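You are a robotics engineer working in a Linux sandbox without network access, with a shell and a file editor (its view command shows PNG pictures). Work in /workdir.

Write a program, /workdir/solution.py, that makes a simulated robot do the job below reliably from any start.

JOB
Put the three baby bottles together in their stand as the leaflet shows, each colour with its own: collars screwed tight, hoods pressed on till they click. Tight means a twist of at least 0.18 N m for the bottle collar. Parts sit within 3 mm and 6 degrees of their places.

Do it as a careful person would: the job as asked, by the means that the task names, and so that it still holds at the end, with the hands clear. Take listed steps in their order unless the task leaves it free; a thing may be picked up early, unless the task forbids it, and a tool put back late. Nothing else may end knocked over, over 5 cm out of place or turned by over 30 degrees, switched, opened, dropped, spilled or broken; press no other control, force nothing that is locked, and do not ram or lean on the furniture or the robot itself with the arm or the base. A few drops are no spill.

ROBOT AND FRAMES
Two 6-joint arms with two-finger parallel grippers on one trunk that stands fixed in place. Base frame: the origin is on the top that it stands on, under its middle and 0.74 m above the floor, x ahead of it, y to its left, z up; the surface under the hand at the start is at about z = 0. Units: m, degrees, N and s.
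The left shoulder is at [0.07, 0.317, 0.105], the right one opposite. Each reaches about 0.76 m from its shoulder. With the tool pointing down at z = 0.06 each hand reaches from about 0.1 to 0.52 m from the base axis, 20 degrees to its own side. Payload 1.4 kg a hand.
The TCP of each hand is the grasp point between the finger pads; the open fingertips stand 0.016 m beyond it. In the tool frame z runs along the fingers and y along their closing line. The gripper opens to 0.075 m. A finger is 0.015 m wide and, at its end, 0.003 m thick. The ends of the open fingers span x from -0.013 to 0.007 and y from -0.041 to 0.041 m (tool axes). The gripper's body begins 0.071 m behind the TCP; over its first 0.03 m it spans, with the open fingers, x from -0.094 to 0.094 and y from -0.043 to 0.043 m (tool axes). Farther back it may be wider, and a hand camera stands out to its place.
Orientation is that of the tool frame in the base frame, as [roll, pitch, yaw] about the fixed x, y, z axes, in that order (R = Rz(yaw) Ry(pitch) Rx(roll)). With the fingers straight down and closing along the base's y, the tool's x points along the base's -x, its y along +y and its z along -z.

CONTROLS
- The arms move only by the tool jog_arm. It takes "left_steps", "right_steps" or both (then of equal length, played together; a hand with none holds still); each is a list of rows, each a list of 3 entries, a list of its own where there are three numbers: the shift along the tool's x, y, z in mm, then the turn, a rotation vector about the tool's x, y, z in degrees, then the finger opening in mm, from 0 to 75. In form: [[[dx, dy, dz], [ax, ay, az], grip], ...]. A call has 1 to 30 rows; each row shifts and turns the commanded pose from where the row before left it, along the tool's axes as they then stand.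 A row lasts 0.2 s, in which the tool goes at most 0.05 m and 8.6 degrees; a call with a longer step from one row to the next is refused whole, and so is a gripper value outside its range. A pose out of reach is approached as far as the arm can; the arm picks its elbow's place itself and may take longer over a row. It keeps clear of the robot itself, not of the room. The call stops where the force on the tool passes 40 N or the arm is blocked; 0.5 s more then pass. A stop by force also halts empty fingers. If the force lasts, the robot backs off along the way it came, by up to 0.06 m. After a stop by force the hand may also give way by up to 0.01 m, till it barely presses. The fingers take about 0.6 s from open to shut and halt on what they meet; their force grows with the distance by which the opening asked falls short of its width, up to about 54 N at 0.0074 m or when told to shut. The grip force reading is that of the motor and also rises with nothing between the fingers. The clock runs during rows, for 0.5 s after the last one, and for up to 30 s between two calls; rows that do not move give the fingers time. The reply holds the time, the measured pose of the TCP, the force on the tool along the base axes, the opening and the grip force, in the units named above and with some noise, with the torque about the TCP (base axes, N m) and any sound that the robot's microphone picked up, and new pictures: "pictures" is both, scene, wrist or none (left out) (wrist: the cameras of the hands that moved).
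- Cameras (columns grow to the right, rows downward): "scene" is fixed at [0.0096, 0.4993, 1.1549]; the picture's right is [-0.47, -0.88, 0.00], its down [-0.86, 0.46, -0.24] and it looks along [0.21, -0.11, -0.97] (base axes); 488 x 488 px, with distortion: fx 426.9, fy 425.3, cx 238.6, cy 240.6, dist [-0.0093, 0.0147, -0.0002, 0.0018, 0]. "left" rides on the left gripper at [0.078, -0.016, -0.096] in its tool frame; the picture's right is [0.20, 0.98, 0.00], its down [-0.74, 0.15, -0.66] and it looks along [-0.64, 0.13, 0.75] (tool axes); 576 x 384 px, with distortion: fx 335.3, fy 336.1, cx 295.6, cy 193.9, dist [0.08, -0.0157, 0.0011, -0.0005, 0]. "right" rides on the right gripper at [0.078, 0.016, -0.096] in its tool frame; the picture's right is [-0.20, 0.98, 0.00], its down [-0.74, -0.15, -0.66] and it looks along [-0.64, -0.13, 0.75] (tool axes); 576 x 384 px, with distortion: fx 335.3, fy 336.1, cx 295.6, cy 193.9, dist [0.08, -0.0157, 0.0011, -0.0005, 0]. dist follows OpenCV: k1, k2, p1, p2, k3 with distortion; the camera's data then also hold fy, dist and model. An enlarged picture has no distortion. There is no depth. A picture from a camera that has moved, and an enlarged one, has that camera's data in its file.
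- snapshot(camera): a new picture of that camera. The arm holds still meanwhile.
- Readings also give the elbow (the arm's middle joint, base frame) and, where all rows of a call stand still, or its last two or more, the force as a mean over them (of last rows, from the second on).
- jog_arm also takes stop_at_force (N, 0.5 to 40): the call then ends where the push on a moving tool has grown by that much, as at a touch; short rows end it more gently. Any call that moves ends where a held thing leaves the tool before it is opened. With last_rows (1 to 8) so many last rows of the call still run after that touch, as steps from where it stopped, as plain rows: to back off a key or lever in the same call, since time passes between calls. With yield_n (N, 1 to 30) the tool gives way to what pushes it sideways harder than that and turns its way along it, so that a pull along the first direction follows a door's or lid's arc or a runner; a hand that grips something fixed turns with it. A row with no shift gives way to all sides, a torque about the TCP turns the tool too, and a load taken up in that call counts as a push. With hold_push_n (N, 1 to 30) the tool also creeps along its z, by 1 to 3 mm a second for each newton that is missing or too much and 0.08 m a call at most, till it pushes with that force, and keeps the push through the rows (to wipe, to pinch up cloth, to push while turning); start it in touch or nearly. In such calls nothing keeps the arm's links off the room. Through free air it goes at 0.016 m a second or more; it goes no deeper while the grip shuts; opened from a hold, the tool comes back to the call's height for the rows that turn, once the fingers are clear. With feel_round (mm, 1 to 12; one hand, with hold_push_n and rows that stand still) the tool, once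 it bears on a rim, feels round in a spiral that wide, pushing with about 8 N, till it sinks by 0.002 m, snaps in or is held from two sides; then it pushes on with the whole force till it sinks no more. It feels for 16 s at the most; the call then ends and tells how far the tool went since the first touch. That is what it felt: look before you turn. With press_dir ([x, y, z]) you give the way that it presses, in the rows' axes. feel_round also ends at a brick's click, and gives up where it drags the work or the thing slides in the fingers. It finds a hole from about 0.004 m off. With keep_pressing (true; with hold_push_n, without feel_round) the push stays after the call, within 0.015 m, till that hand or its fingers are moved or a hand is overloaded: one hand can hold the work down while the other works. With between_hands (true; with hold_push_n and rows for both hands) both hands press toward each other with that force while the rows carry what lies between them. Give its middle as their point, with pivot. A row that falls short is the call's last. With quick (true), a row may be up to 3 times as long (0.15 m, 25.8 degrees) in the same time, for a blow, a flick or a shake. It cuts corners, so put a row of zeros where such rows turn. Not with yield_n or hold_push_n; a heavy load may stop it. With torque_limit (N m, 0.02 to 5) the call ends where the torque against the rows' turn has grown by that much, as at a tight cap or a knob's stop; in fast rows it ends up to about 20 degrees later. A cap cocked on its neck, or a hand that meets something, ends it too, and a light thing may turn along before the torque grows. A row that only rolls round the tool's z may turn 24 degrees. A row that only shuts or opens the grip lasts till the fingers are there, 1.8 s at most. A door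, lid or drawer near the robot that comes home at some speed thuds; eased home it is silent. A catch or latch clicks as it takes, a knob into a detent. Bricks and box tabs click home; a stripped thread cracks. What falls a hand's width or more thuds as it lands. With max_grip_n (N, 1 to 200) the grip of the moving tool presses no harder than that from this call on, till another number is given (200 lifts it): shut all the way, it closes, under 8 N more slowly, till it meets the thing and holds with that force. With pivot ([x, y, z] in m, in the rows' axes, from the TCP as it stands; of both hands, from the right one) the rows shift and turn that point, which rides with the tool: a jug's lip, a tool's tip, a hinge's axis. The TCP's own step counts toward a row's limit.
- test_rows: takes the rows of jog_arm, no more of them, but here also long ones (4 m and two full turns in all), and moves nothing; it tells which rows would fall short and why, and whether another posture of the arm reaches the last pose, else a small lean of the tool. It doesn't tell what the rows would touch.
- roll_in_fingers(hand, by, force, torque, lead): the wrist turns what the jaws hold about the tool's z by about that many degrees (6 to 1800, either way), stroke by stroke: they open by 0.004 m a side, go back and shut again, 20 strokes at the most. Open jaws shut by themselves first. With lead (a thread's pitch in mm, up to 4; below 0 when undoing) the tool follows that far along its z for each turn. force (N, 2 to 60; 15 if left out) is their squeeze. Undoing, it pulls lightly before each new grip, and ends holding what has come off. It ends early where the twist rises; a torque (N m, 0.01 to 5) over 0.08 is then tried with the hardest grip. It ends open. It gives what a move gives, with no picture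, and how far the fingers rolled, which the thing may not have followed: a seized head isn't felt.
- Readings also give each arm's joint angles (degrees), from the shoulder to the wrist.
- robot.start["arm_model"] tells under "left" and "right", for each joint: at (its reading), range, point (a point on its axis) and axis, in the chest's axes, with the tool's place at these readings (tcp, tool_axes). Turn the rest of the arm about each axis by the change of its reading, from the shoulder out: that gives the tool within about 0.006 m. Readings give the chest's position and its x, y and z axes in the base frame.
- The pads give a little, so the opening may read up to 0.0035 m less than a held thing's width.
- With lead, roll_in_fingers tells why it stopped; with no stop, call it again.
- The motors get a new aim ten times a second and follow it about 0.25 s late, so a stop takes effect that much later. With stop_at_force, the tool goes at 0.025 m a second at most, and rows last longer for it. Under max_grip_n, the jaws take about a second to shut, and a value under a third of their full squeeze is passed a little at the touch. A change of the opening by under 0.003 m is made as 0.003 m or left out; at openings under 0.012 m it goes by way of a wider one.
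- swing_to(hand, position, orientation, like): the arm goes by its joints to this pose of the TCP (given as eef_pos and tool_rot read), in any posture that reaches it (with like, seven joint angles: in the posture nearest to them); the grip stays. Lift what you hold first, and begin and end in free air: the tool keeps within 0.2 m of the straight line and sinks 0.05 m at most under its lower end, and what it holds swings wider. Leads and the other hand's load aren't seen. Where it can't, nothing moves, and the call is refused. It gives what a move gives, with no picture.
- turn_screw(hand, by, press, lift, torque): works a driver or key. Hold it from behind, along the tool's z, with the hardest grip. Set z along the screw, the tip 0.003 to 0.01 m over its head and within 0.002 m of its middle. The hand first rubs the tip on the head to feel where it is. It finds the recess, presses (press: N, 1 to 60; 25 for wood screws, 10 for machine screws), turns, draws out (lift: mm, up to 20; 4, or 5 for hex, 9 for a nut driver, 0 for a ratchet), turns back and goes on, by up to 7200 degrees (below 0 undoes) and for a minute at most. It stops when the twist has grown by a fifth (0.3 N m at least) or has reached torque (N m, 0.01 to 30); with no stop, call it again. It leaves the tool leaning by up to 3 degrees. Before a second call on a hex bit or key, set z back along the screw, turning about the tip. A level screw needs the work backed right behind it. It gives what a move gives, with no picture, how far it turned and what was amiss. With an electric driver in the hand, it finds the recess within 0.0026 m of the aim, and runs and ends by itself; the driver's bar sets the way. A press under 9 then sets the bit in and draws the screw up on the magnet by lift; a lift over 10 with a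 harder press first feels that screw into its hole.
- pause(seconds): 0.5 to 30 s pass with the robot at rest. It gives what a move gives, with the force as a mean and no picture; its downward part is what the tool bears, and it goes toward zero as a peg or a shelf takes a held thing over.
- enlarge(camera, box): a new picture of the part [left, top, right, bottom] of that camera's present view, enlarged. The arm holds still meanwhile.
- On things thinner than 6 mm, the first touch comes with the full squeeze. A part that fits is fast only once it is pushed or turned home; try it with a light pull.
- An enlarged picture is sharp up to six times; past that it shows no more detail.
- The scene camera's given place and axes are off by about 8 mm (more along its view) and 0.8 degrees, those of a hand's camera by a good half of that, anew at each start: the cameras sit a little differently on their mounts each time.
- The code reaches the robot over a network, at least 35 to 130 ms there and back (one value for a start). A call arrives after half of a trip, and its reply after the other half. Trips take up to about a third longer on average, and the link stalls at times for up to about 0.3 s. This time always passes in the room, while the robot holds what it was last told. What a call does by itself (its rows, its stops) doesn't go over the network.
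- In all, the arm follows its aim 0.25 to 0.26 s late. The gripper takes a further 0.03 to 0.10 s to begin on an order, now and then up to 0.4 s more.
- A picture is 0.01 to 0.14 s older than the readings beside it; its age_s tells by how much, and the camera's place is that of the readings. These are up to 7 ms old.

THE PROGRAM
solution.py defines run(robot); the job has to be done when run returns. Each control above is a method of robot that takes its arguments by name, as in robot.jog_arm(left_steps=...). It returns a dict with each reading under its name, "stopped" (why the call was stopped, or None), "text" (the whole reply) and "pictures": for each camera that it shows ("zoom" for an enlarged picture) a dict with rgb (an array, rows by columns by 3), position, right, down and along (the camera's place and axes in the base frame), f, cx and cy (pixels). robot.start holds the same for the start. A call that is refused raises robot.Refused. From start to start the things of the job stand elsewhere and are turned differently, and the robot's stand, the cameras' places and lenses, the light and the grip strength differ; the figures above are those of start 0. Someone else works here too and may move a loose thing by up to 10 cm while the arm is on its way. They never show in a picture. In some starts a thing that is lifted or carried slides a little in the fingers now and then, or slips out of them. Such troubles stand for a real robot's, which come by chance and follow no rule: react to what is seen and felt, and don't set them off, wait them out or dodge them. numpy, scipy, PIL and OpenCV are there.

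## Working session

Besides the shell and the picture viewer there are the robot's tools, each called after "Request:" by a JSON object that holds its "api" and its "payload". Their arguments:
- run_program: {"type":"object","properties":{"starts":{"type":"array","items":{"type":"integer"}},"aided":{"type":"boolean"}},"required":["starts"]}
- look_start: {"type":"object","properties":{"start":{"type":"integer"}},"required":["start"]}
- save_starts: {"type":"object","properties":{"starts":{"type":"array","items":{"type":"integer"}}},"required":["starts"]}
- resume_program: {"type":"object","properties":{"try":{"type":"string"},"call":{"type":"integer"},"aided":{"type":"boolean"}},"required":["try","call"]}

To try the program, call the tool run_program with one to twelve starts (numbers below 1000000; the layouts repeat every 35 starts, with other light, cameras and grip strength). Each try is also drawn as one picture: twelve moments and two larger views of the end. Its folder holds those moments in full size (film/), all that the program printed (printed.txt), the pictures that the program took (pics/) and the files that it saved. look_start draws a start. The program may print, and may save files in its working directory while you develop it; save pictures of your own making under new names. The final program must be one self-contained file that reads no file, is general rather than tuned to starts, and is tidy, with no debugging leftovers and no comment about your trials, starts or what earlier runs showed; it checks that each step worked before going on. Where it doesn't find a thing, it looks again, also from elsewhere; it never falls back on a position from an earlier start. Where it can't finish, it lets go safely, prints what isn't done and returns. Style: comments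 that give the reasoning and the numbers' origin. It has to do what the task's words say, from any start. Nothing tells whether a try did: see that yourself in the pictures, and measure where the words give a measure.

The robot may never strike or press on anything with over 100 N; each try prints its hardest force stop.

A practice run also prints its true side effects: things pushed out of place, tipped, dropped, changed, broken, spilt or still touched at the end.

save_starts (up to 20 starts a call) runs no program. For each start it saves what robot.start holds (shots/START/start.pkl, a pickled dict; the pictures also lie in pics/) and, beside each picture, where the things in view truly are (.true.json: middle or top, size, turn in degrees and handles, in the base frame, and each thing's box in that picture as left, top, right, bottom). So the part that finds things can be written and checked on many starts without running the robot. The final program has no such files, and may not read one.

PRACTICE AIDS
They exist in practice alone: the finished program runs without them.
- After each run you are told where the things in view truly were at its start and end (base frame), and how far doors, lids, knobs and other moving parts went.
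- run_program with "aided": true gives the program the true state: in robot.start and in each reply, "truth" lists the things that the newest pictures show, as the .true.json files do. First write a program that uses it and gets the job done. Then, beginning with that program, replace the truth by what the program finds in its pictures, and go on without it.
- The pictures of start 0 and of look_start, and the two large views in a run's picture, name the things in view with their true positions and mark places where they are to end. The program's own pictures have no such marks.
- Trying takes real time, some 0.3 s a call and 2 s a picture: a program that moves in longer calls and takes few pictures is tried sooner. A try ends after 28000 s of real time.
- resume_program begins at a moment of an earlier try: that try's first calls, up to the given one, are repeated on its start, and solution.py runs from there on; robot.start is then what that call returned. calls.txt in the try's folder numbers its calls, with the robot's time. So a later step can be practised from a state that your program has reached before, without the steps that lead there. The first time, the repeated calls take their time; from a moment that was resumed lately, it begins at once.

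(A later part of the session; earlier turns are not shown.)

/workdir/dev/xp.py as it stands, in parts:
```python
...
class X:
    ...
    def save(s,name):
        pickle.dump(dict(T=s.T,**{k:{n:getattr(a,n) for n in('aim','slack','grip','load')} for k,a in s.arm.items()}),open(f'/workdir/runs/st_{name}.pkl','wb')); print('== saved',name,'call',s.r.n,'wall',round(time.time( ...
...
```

Request:
{"api": "run_program", "payload": {"starts": [2000,2001,2002,2003,2004,2005,2006,2007,2008,2009,2010,2011]}}

```text
start 2000: the program ran to its end; ended at 1328 s after 797 calls; force stops 0; side effects: none; picture: runs/035_start2000/film.png
truly, at the start (base frame, m): bottle stand middle [0.416, -0.289, 0.016], turned -37.0 degrees; bottle vent middle [0.193, 0.133, 0.012], turned -157.0 degrees; bottle teat middle [0.169, -0.017, 0.019], turned 136.0 degrees; baby bottle middle [0.512, -0.02, 0.063], turned -125.0 degrees; bottle vent middle [0.545, 0.248, 0.012], turned -85.0 degrees; bottle teat middle [0.339, 0.016, 0.027], turned 35.0 degrees; baby bottle middle [0.31, 0.111, 0.063], turned 120.0 degrees; bottle vent middle [0.415, 0.202, 0.017], turned 2.0 degrees; bottle teat middle [0.428, 0.018, 0.027], turned -90.0 degrees; bottle collar middle [0.548, -0.502, 0.019], turned -1.0 degrees; teat hood middle [0.356, -0.581, 0.032], turned -167.0 degrees; bottle collar middle [0.203, -0.607, 0.019], turned 88.0 degrees; teat hood middle [0.445, -0.566, 0.032], turned 3.0 degrees; bottle collar middle [0.399, -0.655, 0.022], turned -2.0 degrees; teat hood middle [0.198, -0.445, 0.028], turned 82.0 degrees; drying board middle [0.375, 0.085, 0.022], turned -90.0 degrees
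truly, at the end (base frame, m): bottle stand middle [0.417, -0.289, 0.016], turned -37.0 degrees; baby bottle middle [0.347, -0.235, 0.064], turned -62.0 degrees; baby bottle middle [0.416, -0.289, 0.064], turned -171.0 degrees; bottle vent middle [0.347, -0.236, 0.09], turned -142.0 degrees; bottle vent middle [0.416, -0.288, 0.09], turned 10.0 degrees; teat hood middle [0.416, -0.289, 0.15], turned 21.0 degrees; drip dish middle [0.095, 0.465, 0.023], turned -90.0 degrees; drying board middle [0.055, 0.51, 0.004], turned -90.0 degrees; yellow towel middle [0.284, 0.496, 0.015], its own corners [[0.179, 0.369, 0.001], [0.37, 0.378, 0.002], [0.381, 0.619, 0.001], [0.188, 0.613, 0.001]], 33% lying open; drying board middle [0.377, -0.565, 0.004], turned -87.0 degrees
green bottle placed
pink bottle placed
yellow bottle placed
blue vent placed
blue vent placed
blue vent placed
beige teat placed
beige teat placed
beige teat placed
green collar placed
pink collar placed
yellow collar placed
green collar tight
pink collar tight
yellow collar tight
green hood placed
trouble: the grip on the pink hood failed at 1 mm
yellow hood placed
pink hood placed
green hood clicked
pink hood clicked
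yellow hood clicked
green bottle done
pink bottle done
yellow bottle done

start 2001: the program ran to its end; ended at 1416 s after 846 calls; force stops 0; side effects: none; picture: runs/035_start2001/film.png
truly, at the start (base frame, m): bottle stand middle [0.356, 0.161, 0.016], turned -15.0 degrees; baby bottle middle [0.309, 0.604, 0.063], turned 172.0 degrees; bottle vent middle [0.144, 0.442, 0.016], turned -39.0 degrees; bottle teat middle [0.22, 0.522, 0.027], turned -142.0 degrees; baby bottle middle [0.43, 0.565, 0.063], turned -180.0 degrees; bottle vent middle [0.321, 0.485, 0.02], turned 79.0 degrees; bottle teat middle [0.293, 0.404, 0.027], turned -121.0 degrees; baby bottle middle [0.22, 0.626, 0.063], turned 13.0 degrees; bottle vent middle [0.442, 0.382, 0.017], turned 167.0 degrees; bottle teat middle [0.546, 0.491, 0.019], turned 38.0 degrees; teat hood middle [0.3, -0.192, 0.032], turned -6.0 degrees; bottle collar middle [0.24, 0.031, 0.022], turned 24.0 degrees; teat hood middle [0.464, -0.182, 0.032], turned -51.0 degrees; teat hood middle [0.175, -0.143, 0.032], turned -175.0 degrees; drying board middle [0.315, 0.511, 0.022], turned -88.0 degrees; drying board middle [0.324, -0.085, 0.004], turned -92.0 degrees
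truly, at the end (base frame, m): bottle stand middle [0.356, 0.16, 0.016], turned -15.0 degrees; baby bottle middle [0.272, 0.182, 0.064], turned 94.0 degrees; bottle vent middle [0.442, 0.138, 0.09], turned -20.0 degrees; baby bottle middle [0.357, 0.16, 0.064], turned 44.0 degrees; baby bottle middle [0.442, 0.138, 0.064], turned -139.0 degrees; bottle collar middle [0.272, 0.182, 0.12], turned -172.0 degrees; teat hood middle [0.272, 0.182, 0.15], turned 24.0 degrees; bottle collar middle [0.357, 0.16, 0.12], turned -122.0 degrees; teat hood middle [0.357, 0.16, 0.15], turned -28.0 degrees; bottle collar middle [0.442, 0.138, 0.12], turned 137.0 degrees; teat hood middle [0.442, 0.138, 0.15], turned -104.0 degrees; drying board middle [0.315, 0.511, 0.022], turned -88.0 degrees
green bottle placed
pink bottle placed
yellow bottle placed
blue vent placed
blue vent placed
blue vent placed
trouble: the left arm was stopped in row 3 (left hand): the held thing left the tool; the commanded pose is now the measured one
beige teat placed
beige teat placed
beige teat placed
green collar placed
pink collar placed
yellow collar placed
green collar tight
pink collar tight
yellow collar tight
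green hood placed
pink hood placed
yellow hood placed
green hood clicked
pink hood clicked
yellow hood clicked
green bottle done
pink bottle done
yellow bottle done

start 2002: the program ran to its end; ended at 1514 s after 863 calls; force stops 0; side effects: none; picture: runs/035_start2002/film.png
truly, at the start (base frame, m): bottle stand middle [0.313, 0.235, 0.016], turned 113.0 degrees; baby bottle middle [0.334, 0.604, 0.063], turned 26.0 degrees; bottle vent middle [0.214, 0.533, 0.016], turned -19.0 degrees; bottle teat middle [0.199, 0.459, 0.023], turned 100.0 degrees; baby bottle middle [0.448, 0.737, 0.026], turned 179.0 degrees; bottle vent middle [0.41, 0.529, 0.022], turned -7.0 degrees; bottle teat middle [0.41, 0.583, 0.027], turned -93.0 degrees; baby bottle middle [0.104, 0.532, 0.055], turned 23.0 degrees; bottle vent middle [0.53, 0.525, 0.016], turned 63.0 degrees; bottle teat middle [0.321, 0.434, 0.027], turned 82.0 degrees; bottle collar middle [0.539, -0.209, 0.018], turned -167.0 degrees; teat hood middle [0.355, 0.04, 0.03], turned -149.0 degrees; bottle collar middle [0.23, 0.006, 0.022], turned 161.0 degrees; teat hood middle [0.42, -0.099, 0.032], turned 126.0 degrees; bottle collar middle [0.401, -0.216, 0.02], turned 54.0 degrees; teat hood middle [0.151, -0.08, 0.024], turned -127.0 degrees
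truly, at the end (base frame, m): bottle stand middle [0.313, 0.235, 0.016], turned 113.0 degrees; baby bottle middle [0.348, 0.155, 0.064], turned -76.0 degrees; baby bottle middle [0.313, 0.235, 0.064], turned 167.0 degrees; bottle vent middle [0.312, 0.236, 0.09], turned 70.0 degrees; baby bottle middle [0.279, 0.316, 0.064], turned -63.0 degrees; bottle vent middle [0.348, 0.155, 0.09], turned 106.0 degrees; bottle collar middle [0.348, 0.155, 0.12], turned 147.0 degrees; teat hood middle [0.348, 0.155, 0.15], turned -174.0 degrees; bottle collar middle [0.313, 0.235, 0.12], turned 92.0 degrees; teat hood middle [0.313, 0.235, 0.15], turned 163.0 degrees; bottle collar middle [0.279, 0.316, 0.12], turned -97.0 degrees; teat hood middle [0.279, 0.316, 0.15], turned -54.0 degrees; drying board middle [0.375, 0.535, 0.022], turned -90.0 degrees
pink bottle placed
yellow bottle placed
green bottle placed
blue vent placed
blue vent placed
blue vent placed
beige teat placed
beige teat placed
trouble: the left arm was stopped in row 9 (left hand): the held thing left the tool; the commanded pose is now the measured one
trouble: the grip on the beige teat failed at 24 mm
trouble: the grip on the beige teat failed at 23 mm
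trouble: the grip on the beige teat failed at 22 mm
trouble: the left arm was stopped in row 1 (left hand): the held thing left the tool; the commanded pose is now the measured one
beige teat placed
green collar placed
pink collar placed
yellow collar placed
green collar tight
pink collar tight
yellow collar tight
green hood placed
pink hood placed
yellow hood placed
green hood clicked
pink hood clicked
yellow hood clicked
green bottle done
pink bottle done
yellow bottle done

start 2003: the program ran to its end; ended at 1217 s after 744 calls; force stops 0; side effects: none; picture: runs/035_start2003/film.png
truly, at the start (base frame, m): bottle stand middle [0.39, 0.202, 0.016], turned -125.0 degrees; baby bottle middle [0.397, 0.63, 0.063], turned 106.0 degrees; bottle vent middle [0.185, 0.44, 0.012], turned 27.0 degrees; bottle teat middle [0.061, 0.556, 0.019], turned -73.0 degrees; baby bottle middle [0.504, 0.619, 0.063], turned 125.0 degrees; bottle vent middle [0.347, 0.513, 0.02], turned -171.0 degrees; bottle teat middle [0.391, 0.397, 0.022], turned -168.0 degrees; baby bottle middle [0.12, 0.51, 0.026], turned 92.0 degrees; bottle vent middle [0.46, 0.525, 0.02], turned -7.0 degrees; bottle teat middle [0.471, 0.404, 0.024], turned -18.0 degrees; bottle collar middle [0.335, -0.109, 0.022], turned -13.0 degrees; teat hood middle [0.408, -0.128, 0.032], turned -174.0 degrees; bottle collar middle [0.228, -0.017, 0.022], turned -48.0 degrees; teat hood middle [0.554, -0.148, 0.03], turned -63.0 degrees; teat hood middle [0.244, -0.131, 0.032], turned -69.0 degrees; drying board middle [0.382, -0.104, 0.004], turned -86.0 degrees
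truly, at the end (base frame, m): bottle stand middle [0.39, 0.202, 0.016], turned -125.0 degrees; baby bottle middle [0.44, 0.274, 0.064], turned 70.0 degrees; bottle vent middle [0.341, 0.128, 0.09], turned 44.0 degrees; baby bottle middle [0.39, 0.202, 0.064], turned 52.0 degrees; bottle vent middle [0.441, 0.274, 0.09], turned -11.0 degrees; baby bottle middle [0.341, 0.129, 0.064], turned -66.0 degrees; bottle vent middle [0.39, 0.202, 0.09], turned -49.0 degrees; bottle collar middle [0.44, 0.274, 0.12], turned -83.0 degrees; teat hood middle [0.44, 0.274, 0.15], turned -111.0 degrees; bottle collar middle [0.39, 0.202, 0.12], turned -122.0 degrees; teat hood middle [0.39, 0.202, 0.15], turned -32.0 degrees; bottle collar middle [0.341, 0.129, 0.12], turned 140.0 degrees; teat hood middle [0.341, 0.129, 0.15], turned -39.0 degrees; drying board middle [0.375, 0.535, 0.022], turned -90.0 degrees
green bottle placed
pink bottle placed
yellow bottle placed
blue vent placed
blue vent placed
blue vent placed
beige teat placed
beige teat placed
trouble: the beige teat is no longer where it was
beige teat placed
green collar placed
pink collar placed
yellow collar placed
green collar tight
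pink collar tight
yellow collar tight
green hood placed
pink hood placed
yellow hood placed
green hood clicked
pink hood clicked
yellow hood clicked
green bottle done
pink bottle done
yellow bottle done

start 2004: the program ran to its end; ended at 1299 s after 749 calls; force stops 0; side effects: none; picture: runs/035_start2004/film.png
truly, at the start (base frame, m): bottle stand middle [0.418, -0.152, 0.016], turned 85.0 degrees; baby bottle middle [0.395, 0.231, 0.063], turned -40.0 degrees; bottle vent middle [0.191, 0.071, 0.017], turned 118.0 degrees; bottle teat middle [0.292, 0.31, 0.023], turned 79.0 degrees; baby bottle middle [0.499, 0.282, 0.063], turned 132.0 degrees; bottle vent middle [0.337, 0.123, 0.02], turned 58.0 degrees; bottle teat middle [0.339, 0.044, 0.024], turned -81.0 degrees; baby bottle middle [0.218, 0.377, 0.026], turned 178.0 degrees; bottle vent middle [0.48, 0.174, 0.02], turned 110.0 degrees; bottle teat middle [0.495, 0.073, 0.027], turned -52.0 degrees; bottle collar middle [0.493, -0.344, 0.022], turned -134.0 degrees; teat hood middle [0.329, -0.487, 0.032], turned -169.0 degrees; bottle collar middle [0.167, -0.389, 0.014], turned -116.0 degrees; teat hood middle [0.391, -0.581, 0.029], turned -83.0 degrees; bottle collar middle [0.354, -0.367, 0.022], turned 30.0 degrees; drying board middle [0.37, 0.172, 0.022], turned -93.0 degrees
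truly, at the end (base frame, m): bottle stand middle [0.419, -0.152, 0.016], turned 84.0 degrees; baby bottle middle [0.41, -0.24, 0.064], turned -61.0 degrees; bottle vent middle [0.427, -0.064, 0.09], turned 33.0 degrees; bottle teat middle [0.428, -0.064, 0.146], turned -91.0 degrees; baby bottle middle [0.419, -0.152, 0.064], turned 86.0 degrees; bottle vent middle [0.411, -0.24, 0.09], turned 28.0 degrees; bottle teat middle [0.41, -0.24, 0.146], turned 178.0 degrees; baby bottle middle [0.428, -0.064, 0.064], turned 55.0 degrees; bottle vent middle [0.42, -0.152, 0.09], turned 96.0 degrees; bottle teat middle [0.42, -0.152, 0.146], turned -83.0 degrees; bottle collar middle [0.41, -0.24, 0.12], turned 134.0 degrees; teat hood middle [0.41, -0.24, 0.15], turned -130.0 degrees; bottle collar middle [0.419, -0.152, 0.12], turned -77.0 degrees; teat hood middle [0.419, -0.152, 0.15], turned 20.0 degrees; bottle collar middle [0.428, -0.064, 0.12], turned -4.0 degrees; teat hood middle [0.428, -0.064, 0.15], turned -120.0 degrees
green bottle placed
pink bottle placed
yellow bottle placed
blue vent placed
blue vent placed
blue vent placed
beige teat placed
beige teat placed
beige teat placed
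green collar placed
pink collar placed
yellow collar placed
green collar tight
pink collar tight
yellow collar tight
green hood placed
pink hood placed
yellow hood placed
green hood clicked
pink hood clicked
yellow hood clicked
green bottle done
pink bottle done
yellow bottle done

start 2005: the program ran to its end; ended at 1366 s after 796 calls; force stops 0; side effects: none; picture: runs/035_start2005/film.png
truly, at the start (base frame, m): bottle stand middle [0.376, -0.027, 0.016], turned -121.0 degrees; baby bottle middle [0.396, 0.362, 0.063], turned -155.0 degrees; bottle vent middle [0.167, 0.317, 0.012], turned 7.0 degrees; bottle teat middle [0.214, 0.207, 0.024], turned 124.0 degrees; baby bottle middle [0.518, 0.406, 0.063], turned 53.0 degrees; bottle vent middle [0.371, 0.44, 0.012], turned 94.0 degrees; bottle teat middle [0.551, 0.327, 0.023], turned 133.0 degrees; baby bottle middle [0.298, 0.358, 0.063], turned -175.0 degrees; bottle vent middle [0.44, 0.25, 0.02], turned -91.0 degrees; bottle teat middle [0.363, 0.231, 0.027], turned 170.0 degrees; bottle collar middle [0.446, -0.249, 0.022], turned -99.0 degrees; teat hood middle [0.394, -0.441, 0.032], turned -48.0 degrees; bottle collar middle [0.274, -0.361, 0.022], turned -65.0 degrees; teat hood middle [0.531, -0.423, 0.032], turned -27.0 degrees; bottle collar middle [0.479, -0.341, 0.022], turned 113.0 degrees; teat hood middle [0.305, -0.474, 0.032], turned 64.0 degrees
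truly, at the end (base frame, m): bottle stand middle [0.376, -0.027, 0.016], turned -121.0 degrees; baby bottle middle [0.422, 0.048, 0.064], turned 30.0 degrees; bottle vent middle [0.376, -0.027, 0.09], turned 76.0 degrees; bottle teat middle [0.423, 0.048, 0.146], turned -72.0 degrees; baby bottle middle [0.377, -0.027, 0.064], turned 10.0 degrees; bottle vent middle [0.423, 0.048, 0.09], turned -115.0 degrees; baby bottle middle [0.331, -0.102, 0.064], turned 133.0 degrees; bottle teat middle [0.376, -0.027, 0.146], turned 124.0 degrees; bottle collar middle [0.422, 0.048, 0.12], turned 102.0 degrees; teat hood middle [0.422, 0.048, 0.15], turned 2.0 degrees; bottle collar middle [0.377, -0.027, 0.12], turned 152.0 degrees; teat hood middle [0.377, -0.027, 0.15], turned 27.0 degrees; bottle collar middle [0.331, -0.102, 0.12], turned 47.0 degrees; teat hood middle [0.331, -0.102, 0.15], turned 133.0 degrees; drip dish middle [0.095, 0.665, 0.023], turned -90.0 degrees; wooden knob middle [0.008, 0.665, 0.028], turned -90.0 degrees
green bottle placed
pink bottle placed
trouble: the left arm was stopped in row 5 (left hand): the held thing left the tool; the commanded pose is now the measured one
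yellow bottle placed
trouble: the right arm was out of reach
blue vent placed
blue vent placed
blue vent placed
beige teat placed
beige teat placed
beige teat placed
green collar placed
pink collar placed
yellow collar placed
green collar tight
pink collar tight
yellow collar tight
green hood placed
pink hood placed
yellow hood placed
green hood clicked
pink hood clicked
yellow hood clicked
green bottle done
pink bottle done
yellow bottle done

start 2006: the program ran to its end; ended at 1330 s after 818 calls; force stops 0; side effects: none; picture: runs/035_start2006/film.png
truly, at the start (base frame, m): bottle stand middle [0.354, -0.032, 0.016], turned 65.0 degrees; baby bottle middle [0.317, 0.387, 0.063], turned 102.0 degrees; bottle vent middle [0.318, 0.271, 0.02], turned -27.0 degrees; bottle teat middle [0.123, 0.18, 0.019], turned -125.0 degrees; baby bottle middle [0.453, 0.335, 0.063], turned -170.0 degrees; bottle vent middle [0.375, 0.273, 0.05], turned -90.0 degrees; bottle teat middle [0.426, 0.215, 0.027], turned -175.0 degrees; baby bottle middle [0.257, 0.177, 0.063], turned 80.0 degrees; bottle vent middle [0.514, 0.257, 0.02], turned 15.0 degrees; bottle teat middle [0.551, 0.356, 0.023], turned -17.0 degrees; bottle collar middle [0.381, -0.288, 0.022], turned -19.0 degrees; teat hood middle [0.375, -0.478, 0.03], turned 2.0 degrees; bottle collar middle [0.215, -0.348, 0.022], turned -116.0 degrees; teat hood middle [0.468, -0.34, 0.032], turned -83.0 degrees; bottle collar middle [0.383, -0.374, 0.022], turned 37.0 degrees; teat hood middle [0.285, -0.445, 0.032], turned -136.0 degrees
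truly, at the end (base frame, m): bottle stand middle [0.354, -0.032, 0.016], turned 65.0 degrees; baby bottle middle [0.317, -0.111, 0.064], turned -18.0 degrees; baby bottle middle [0.354, -0.032, 0.064], turned 119.0 degrees; bottle vent middle [0.393, 0.047, 0.09], turned -162.0 degrees; bottle teat middle [0.393, 0.048, 0.146], turned 131.0 degrees; baby bottle middle [0.392, 0.047, 0.064], turned -7.0 degrees; bottle teat middle [0.354, -0.032, 0.146], turned -103.0 degrees; bottle collar middle [0.317, -0.111, 0.12], turned -103.0 degrees; teat hood middle [0.317, -0.111, 0.15], turned 101.0 degrees; bottle collar middle [0.354, -0.032, 0.12], turned 94.0 degrees; teat hood middle [0.354, -0.032, 0.15], turned -36.0 degrees; bottle collar middle [0.392, 0.047, 0.12], turned -23.0 degrees; teat hood middle [0.392, 0.047, 0.15], turned -121.0 degrees; drip dish middle [0.095, 0.665, 0.023], turned -90.0 degrees; wooden knob middle [0.008, 0.665, 0.028], turned -90.0 degrees; drying board middle [0.055, 0.71, 0.004], turned -90.0 degrees
green bottle placed
pink bottle placed
yellow bottle placed
blue vent placed
blue vent placed
trouble: the blue vent does not go in
trouble: the blue vent does not go in
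blue vent placed
trouble: the grip on the beige teat failed at 9 mm
beige teat placed
beige teat placed
beige teat placed
green collar placed
pink collar placed
yellow collar placed
green collar tight
pink collar tight
yellow collar tight
green hood placed
pink hood placed
yellow hood placed
green hood clicked
pink hood clicked
yellow hood clicked
green bottle done
pink bottle done
yellow bottle done

start 2007: the program ran to its end; ended at 1332 s after 754 calls; force stops 0; side effects: none; picture: runs/035_start2007/film.png
truly, at the start (base frame, m): bottle stand middle [0.35, 0.293, 0.016], turned 158.0 degrees; baby bottle middle [0.34, 0.79, 0.026], turned -174.0 degrees; bottle vent middle [0.184, 0.695, 0.012], turned -19.0 degrees; bottle teat middle [0.237, 0.478, 0.027], turned -62.0 degrees; baby bottle middle [0.617, 0.709, 0.026], turned -84.0 degrees; bottle vent middle [0.486, 0.446, 0.017], turned 133.0 degrees; bottle teat middle [0.333, 0.549, 0.027], turned -100.0 degrees; baby bottle middle [0.26, 0.699, 0.063], turned -62.0 degrees; bottle vent middle [0.417, 0.709, 0.016], turned -17.0 degrees; bottle teat middle [0.544, 0.576, 0.024], turned -74.0 degrees; bottle collar middle [0.408, -0.17, 0.022], turned 95.0 degrees; teat hood middle [0.314, -0.18, 0.032], turned -91.0 degrees; bottle collar middle [0.23, 0.002, 0.022], turned -173.0 degrees; bottle collar middle [0.344, -0.049, 0.022], turned 119.0 degrees; teat hood middle [0.198, -0.102, 0.028], turned 58.0 degrees; drying board middle [0.375, 0.585, 0.022], turned -90.0 degrees
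truly, at the end (base frame, m): bottle stand middle [0.351, 0.293, 0.016], turned 157.0 degrees; baby bottle middle [0.433, 0.259, 0.064], turned 91.0 degrees; baby bottle middle [0.351, 0.293, 0.064], turned -16.0 degrees; baby bottle middle [0.27, 0.327, 0.064], turned -112.0 degrees; bottle vent middle [0.352, 0.294, 0.09], turned 8.0 degrees; bottle collar middle [0.433, 0.259, 0.12], turned -16.0 degrees; teat hood middle [0.433, 0.259, 0.15], turned -17.0 degrees; bottle collar middle [0.351, 0.293, 0.12], turned 141.0 degrees; teat hood middle [0.351, 0.293, 0.15], turned -115.0 degrees; bottle collar middle [0.27, 0.327, 0.12], turned 68.0 degrees; teat hood middle [0.27, 0.327, 0.15], turned 162.0 degrees; drying board middle [0.379, 0.58, 0.022], turned -90.0 degrees
yellow bottle placed
green bottle placed
pink bottle placed
blue vent placed
blue vent placed
blue vent placed
beige teat placed
beige teat placed
beige teat placed
green collar placed
pink collar placed
yellow collar placed
green collar tight
pink collar tight
yellow collar tight
green hood placed
pink hood placed
yellow hood placed
green hood clicked
pink hood clicked
yellow hood clicked
green bottle done
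pink bottle done
yellow bottle done

start 2008: the program ran to its end; ended at 1666 s after 1073 calls; force stops 1, the hardest at 56 N; side effects: none; picture: runs/035_start2008/film.png
truly, at the start (base frame, m): bottle stand middle [0.262, 0.272, 0.016], turned 158.0 degrees; baby bottle middle [0.279, 0.787, 0.026], turned 178.0 degrees; bottle vent middle [0.096, 0.506, 0.017], turned 108.0 degrees; bottle teat middle [0.008, 0.533, 0.019], turned -7.0 degrees; baby bottle middle [0.417, 0.588, 0.063], turned -80.0 degrees; bottle vent middle [0.29, 0.613, 0.02], turned 73.0 degrees; bottle teat middle [0.339, 0.524, 0.027], turned -27.0 degrees; baby bottle middle [0.156, 0.69, 0.063], turned -60.0 degrees; bottle vent middle [0.419, 0.712, 0.016], turned 115.0 degrees; bottle teat middle [0.261, 0.454, 0.022], turned 102.0 degrees; bottle collar middle [0.379, 0.067, 0.019], turned 9.0 degrees; teat hood middle [0.363, -0.143, 0.032], turned 111.0 degrees; bottle collar middle [0.157, 0.063, 0.022], turned 4.0 degrees; teat hood middle [0.373, -0.011, 0.032], turned 168.0 degrees; bottle collar middle [0.283, 0.03, 0.022], turned 83.0 degrees; teat hood middle [0.102, -0.104, 0.032], turned 49.0 degrees
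truly, at the end (base frame, m): bottle stand middle [0.262, 0.273, 0.016], turned 158.0 degrees; baby bottle middle [0.344, 0.239, 0.064], turned 176.0 degrees; bottle vent middle [0.344, 0.24, 0.09], turned 99.0 degrees; baby bottle middle [0.263, 0.273, 0.064], turned -140.0 degrees; bottle vent middle [0.262, 0.272, 0.09], turned -162.0 degrees; baby bottle middle [0.182, 0.306, 0.064], turned -135.0 degrees; bottle vent middle [0.182, 0.306, 0.09], turned 127.0 degrees; bottle collar middle [0.344, 0.239, 0.12], turned -175.0 degrees; teat hood middle [0.344, 0.239, 0.15], turned 171.0 degrees; bottle collar middle [0.263, 0.273, 0.12], turned -140.0 degrees; teat hood middle [0.263, 0.273, 0.15], turned -139.0 degrees; bottle collar middle [0.182, 0.306, 0.12], turned 17.0 degrees; teat hood middle [0.182, 0.306, 0.15], turned -130.0 degrees; drying board middle [0.275, 0.593, 0.022], turned -92.0 degrees
green bottle placed
yellow bottle placed
pink bottle placed
blue vent placed
blue vent placed
blue vent placed
beige teat placed
beige teat placed
beige teat placed
trouble: the left arm was stopped in row 10 (left hand): the held thing left the tool; the commanded pose is now the measured one
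pink collar placed
yellow collar placed
trouble: the left arm was stopped in row 4 (left hand): the force on the tool passed its limit at 56 N (the readings are from after the stop); the commanded pose is now the measured one
green collar placed
green collar tight
pink collar tight
yellow collar tight
green hood placed
pink hood placed
trouble: the yellow hood is no longer where it was
yellow hood placed
green hood clicked
pink hood clicked
yellow hood clicked
green bottle done
pink bottle done
yellow bottle done

start 2009: the program ran to its end; ended at 1287 s after 791 calls; force stops 0; side effects: none; picture: runs/035_start2009/film.png
truly, at the start (base frame, m): bottle stand middle [0.4, -0.225, 0.016], turned -39.0 degrees; baby bottle middle [0.419, 0.285, 0.026], turned -4.0 degrees; bottle vent middle [0.103, 0.129, 0.012], turned -26.0 degrees; bottle teat middle [0.296, 0.008, 0.027], turned -69.0 degrees; baby bottle middle [0.514, 0.148, 0.063], turned 78.0 degrees; bottle vent middle [0.427, 0.114, 0.02], turned 151.0 degrees; bottle teat middle [0.404, -0.051, 0.023], turned 167.0 degrees; baby bottle middle [0.304, 0.128, 0.063], turned -146.0 degrees; bottle vent middle [0.494, 0.227, 0.017], turned 31.0 degrees; bottle teat middle [0.483, -0.025, 0.027], turned -87.0 degrees; bottle collar middle [0.464, -0.609, 0.022], turned 30.0 degrees; teat hood middle [0.491, -0.436, 0.032], turned 118.0 degrees; bottle collar middle [0.148, -0.651, 0.014], turned -19.0 degrees; bottle collar middle [0.379, -0.515, 0.022], turned 56.0 degrees; drying board middle [0.375, 0.085, 0.022], turned -90.0 degrees; yellow towel middle [0.284, 0.496, 0.015], its own corners [[0.179, 0.369, 0.001], [0.37, 0.378, 0.002], [0.381, 0.619, 0.001], [0.188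, 0.613, 0.001]], 33% lying open
truly, at the end (base frame, m): bottle stand middle [0.401, -0.225, 0.016], turned -40.0 degrees; baby bottle middle [0.334, -0.169, 0.064], turned -168.0 degrees; bottle vent middle [0.469, -0.28, 0.09], turned 83.0 degrees; baby bottle middle [0.401, -0.225, 0.064], turned -108.0 degrees; bottle vent middle [0.334, -0.168, 0.09], turned 64.0 degrees; bottle vent middle [0.401, -0.225, 0.09], turned -168.0 degrees; bottle collar middle [0.334, -0.169, 0.12], turned -33.0 degrees; teat hood middle [0.334, -0.169, 0.15], turned 175.0 degrees; teat hood middle [0.401, -0.225, 0.15], turned -79.0 degrees; bottle collar middle [0.469, -0.28, 0.12], turned -25.0 degrees; teat hood middle [0.469, -0.28, 0.15], turned 119.0 degrees; drip dish middle [0.095, 0.465, 0.023], turned -90.0 degrees; wooden knob middle [0.008, 0.465, 0.028], turned -90.0 degrees; drip grid middle [0.095, 0.562, 0.017], turned -90.0 degrees; drying board middle [0.055, 0.51, 0.004], turned -90.0 degrees; brush head middle [0.008, 0.562, 0.029], turned -90.0 degrees
green bottle placed
pink bottle placed
yellow bottle placed
blue vent placed
blue vent placed
blue vent placed
trouble: the grip on the beige teat failed at 9 mm
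beige teat placed
beige teat placed
beige teat placed
green collar placed
pink collar placed
yellow collar placed
green collar tight
pink collar tight
yellow collar tight
green hood placed
trouble: the right arm was stopped in row 7 (right hand): the held thing left the tool; the commanded pose is now the measured one
yellow hood placed
pink hood placed
green hood clicked
pink hood clicked
yellow hood clicked
green bottle done
pink bottle done
yellow bottle done

start 2010: the program ran to its end; ended at 1421 s after 820 calls; force stops 0; side effects: none; picture: runs/035_start2010/film.png
truly, at the start (base frame, m): bottle stand middle [0.322, 0.112, 0.016], turned 165.0 degrees; baby bottle middle [0.494, 0.563, 0.063], turned -166.0 degrees; bottle vent middle [0.232, 0.633, 0.016], turned -150.0 degrees; bottle teat middle [0.18, 0.385, 0.023], turned 22.0 degrees; baby bottle middle [0.477, 0.482, 0.063], turned 156.0 degrees; bottle vent middle [0.338, 0.506, 0.02], turned -11.0 degrees; bottle teat middle [0.295, 0.384, 0.027], turned -64.0 degrees; baby bottle middle [0.097, 0.573, 0.026], turned 72.0 degrees; bottle vent middle [0.263, 0.493, 0.02], turned 40.0 degrees; bottle teat middle [0.373, 0.38, 0.027], turned -174.0 degrees; bottle collar middle [0.433, -0.059, 0.022], turned 30.0 degrees; teat hood middle [0.328, -0.244, 0.032], turned 136.0 degrees; bottle collar middle [0.218, -0.132, 0.022], turned -125.0 degrees; teat hood middle [0.452, -0.176, 0.032], turned -71.0 degrees; bottle collar middle [0.318, -0.121, 0.022], turned 70.0 degrees; teat hood middle [0.154, -0.252, 0.028], turned -64.0 degrees
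truly, at the end (base frame, m): bottle stand middle [0.323, 0.112, 0.016], turned 166.0 degrees; baby bottle middle [0.409, 0.09, 0.064], turned 134.0 degrees; baby bottle middle [0.324, 0.112, 0.064], turned 66.0 degrees; baby bottle middle [0.239, 0.134, 0.064], turned -36.0 degrees; bottle collar middle [0.409, 0.09, 0.12], turned -81.0 degrees; teat hood middle [0.409, 0.09, 0.15], turned -166.0 degrees; bottle collar middle [0.324, 0.112, 0.12], turned 158.0 degrees; teat hood middle [0.324, 0.112, 0.15], turned -20.0 degrees; bottle collar middle [0.239, 0.134, 0.12], turned 3.0 degrees; teat hood middle [0.239, 0.134, 0.15], turned 69.0 degrees; drying board middle [0.326, 0.484, 0.022], turned -104.0 degrees; drip dish middle [0.045, 0.865, 0.023], turned -90.0 degrees; drying board middle [0.311, -0.128, 0.004], turned -88.0 degrees
green bottle placed
pink bottle placed
yellow bottle placed
trouble: the blue vent does not go in
trouble: the blue vent does not go in
blue vent placed
blue vent placed
blue vent placed
beige teat placed
beige teat placed
beige teat placed
green collar placed
pink collar placed
yellow collar placed
green collar tight
pink collar tight
yellow collar tight
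green hood placed
pink hood placed
yellow hood placed
green hood clicked
pink hood clicked
yellow hood clicked
green bottle done
pink bottle done
yellow bottle done

start 2011: the program ran to its end; ended at 1280 s after 718 calls; force stops 0; side effects: none; picture: runs/035_start2011/film.png
truly, at the start (base frame, m): bottle stand middle [0.384, -0.101, 0.016], turned 13.0 degrees; baby bottle middle [0.367, 0.394, 0.063], turned -89.0 degrees; bottle vent middle [0.144, 0.419, 0.012], turned 84.0 degrees; bottle teat middle [0.277, 0.36, 0.027], turned -43.0 degrees; baby bottle middle [0.462, 0.392, 0.063], turned -30.0 degrees; bottle vent middle [0.389, 0.292, 0.02], turned 6.0 degrees; bottle teat middle [0.436, 0.164, 0.019], turned -153.0 degrees; baby bottle middle [0.156, 0.178, 0.055], turned 127.0 degrees; bottle vent middle [0.375, 0.447, 0.016], turned -134.0 degrees; bottle teat middle [0.523, 0.307, 0.027], turned 90.0 degrees; bottle collar middle [0.448, -0.289, 0.022], turned -114.0 degrees; teat hood middle [0.328, -0.475, 0.03], turned 28.0 degrees; bottle collar middle [0.299, -0.325, 0.022], turned 177.0 degrees; teat hood middle [0.475, -0.375, 0.032], turned -171.0 degrees; bottle collar middle [0.477, -0.48, 0.019], turned 54.0 degrees; teat hood middle [0.202, -0.441, 0.029], turned 23.0 degrees
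truly, at the end (base frame, m): bottle stand middle [0.384, -0.101, 0.016], turned 13.0 degrees; baby bottle middle [0.299, -0.121, 0.064], turned 157.0 degrees; bottle vent middle [0.298, -0.121, 0.09], turned 15.0 degrees; bottle teat middle [0.47, -0.081, 0.146], turned 163.0 degrees; baby bottle middle [0.47, -0.081, 0.064], turned 12.0 degrees; bottle collar middle [0.299, -0.121, 0.12], turned 150.0 degrees; teat hood middle [0.299, -0.121, 0.15], turned 161.0 degrees; bottle collar middle [0.47, -0.081, 0.12], turned 60.0 degrees; teat hood middle [0.47, -0.081, 0.15], turned -164.0 degrees; drip dish middle [0.095, 0.665, 0.023], turned -90.0 degrees; drying board middle [0.055, 0.71, 0.004], turned -90.0 degrees; yellow towel middle [0.284, 0.696, 0.014], its own corners [[0.179, 0.568, 0.001], [0.37, 0.578, 0.002], [0.381, 0.819, 0.001], [0.188, 0.813, 0.001]], 33% lying open; drying board middle [0.375, -0.345, 0.004], turned -90.0 degrees; drying board middle [0.368, 0.329, 0.022], turned -89.0 degrees
green bottle placed
pink bottle placed
yellow bottle placed
blue vent placed
blue vent placed
blue vent placed
beige teat placed
beige teat placed
beige teat placed
green collar placed
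pink collar placed
yellow collar placed
green collar tight
pink collar tight
yellow collar tight
green hood placed
pink hood placed
yellow hood placed
green hood clicked
pink hood clicked
yellow hood clicked
green bottle done
pink bottle done
yellow bottle done
```

```bash
cd /workdir; cp solution.py old/solution_run035.py; ls runs/035_start2000; ls runs/035_start2000/film; ls runs/035_start2000/pics | head -5; ls runs/035_start2000/pics | wc -l; head -20 runs/035_start2000/calls.txt | cut -c1-250; df -h /workdir | tail -1
```

```text
calls.txt
film
film.png
pics
printed.txt
solution.py
00_0s.png
01_40s.png
02_97s.png
03_143s.png
04_206s.png
05_297s.png
06_464s.png
07_645s.png
08_799s.png
09_939s.png
10_1160s.png
11_1328s.png
000_left.json
000_left.png
000_right.json
000_right.png
000_scene.json
470
1 1.9 s jog_arm
2 5.2 s jog_arm
3 7.0 s jog_arm
4 10.4 s jog_arm
5 14.2 s jog_arm
6 14.2 s snapshot
7 16.7 s jog_arm
8 16.7 s snapshot
9 19.9 s jog_arm
10 20.0 s snapshot
11 22.6 s jog_arm
12 22.7 s snapshot
13 25.5 s jog_arm
14 25.6 s snapshot
15 31.4 s jog_arm
16 31.4 s snapshot
17 39.7 s jog_arm
18 43.3 s jog_arm
19 43.4 s snapshot
20 45.6 s jog_arm
/dev/vda        252G   14G   68G  18% /
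```

View /workdir/runs/035_start2010/film.png

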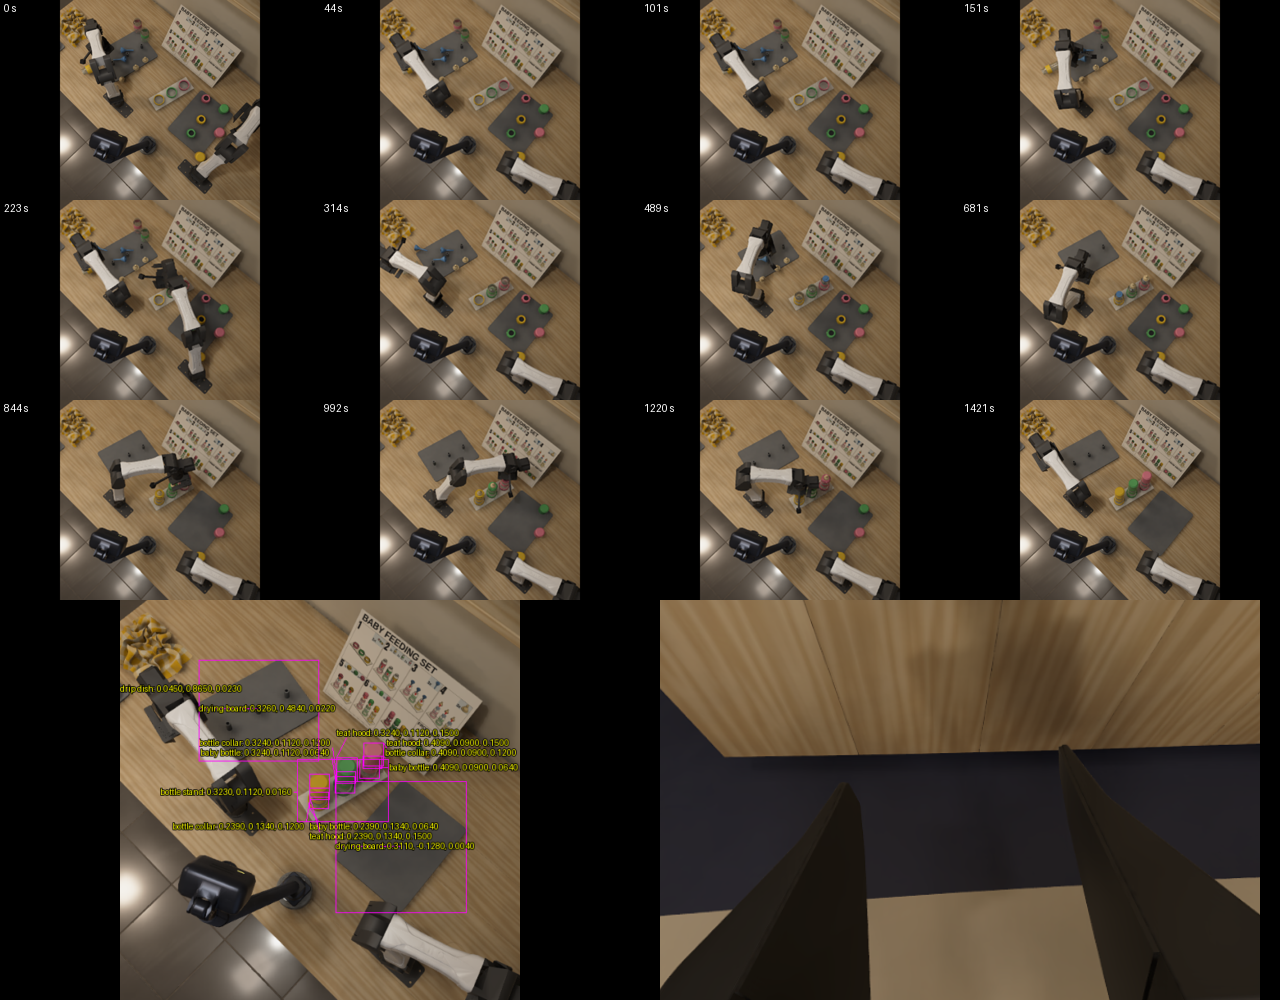

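```bash
cd /workdir; cat > dev/ends.py <<'EOF'
import sys,glob,os,json
import numpy as np, cv2
from PIL import Image
run=sys.argv[1]
dirs=sorted(glob.glob(f'/workdir/runs/{run}_start*'))
tiles=[]
for d in dirs:
    fs=sorted(glob.glob(d+'/film/*.png'))
    a=np.array(Image.open(fs[-1]).convert('RGB'))
    a=cv2.resize(a,(488,488))[:400]
    a=a.copy(); cv2.putText(a,d.split('start')[-1],(5,20),0,.7,(255,255,255),2)
    tiles.append(a)
while len(tiles)%4: tiles.append(tiles[0]*0)
Image.fromarray(np.vstack([np.hstack(tiles[i:i+4]) for i in range(0,len(tiles),4)])).save('/workdir/v/ends.png')
EOF
python3 dev/ends.py 035; python3 - <<'EOF'
from PIL import Image
import numpy as np, glob
fs=sorted(glob.glob('/workdir/runs/035_start2010/film/*.png'))
ims=[np.array(Image.open(f).convert('RGB')) for f in fs]
print(ims[0].shape)
sel=[ims[i][:260,:300] for i in (0,1,2,6,8,11)]
Image.fromarray(np.vstack([np.hstack(sel[:3]),np.hstack(sel[3:])])).resize((1350,780)).save('/workdir/v/b.png')
EOF
cat runs/035_start2010/printed.txt | head -8; cat runs/035_start2010/pics/000_left.json | head -30; ls runs/035_start2010/pics | tail -5
```

```text
(400, 640, 3)
green bottle placed
pink bottle placed
yellow bottle placed
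trouble: the blue vent does not go in
trouble: the blue vent does not go in
blue vent placed
blue vent placed
blue vent placed
{"position": [0.0829, 0.5189, 0.2254], "right": [-0.2125, 0.9771, -0.0005], "down": [0.7438, 0.1621, 0.6485], "along": [0.6337, 0.1375, -0.7612], "f": 335.3, "cx": 295.6, "cy": 193.9, "fy": 336.1, "dist": [0.08, -0.0157, 0.0011, -0.0005, 0], "model": "radial", "age_s": 0.039}841_left.png
855_left.json
855_left.png
868_left.json
868_left.png
```

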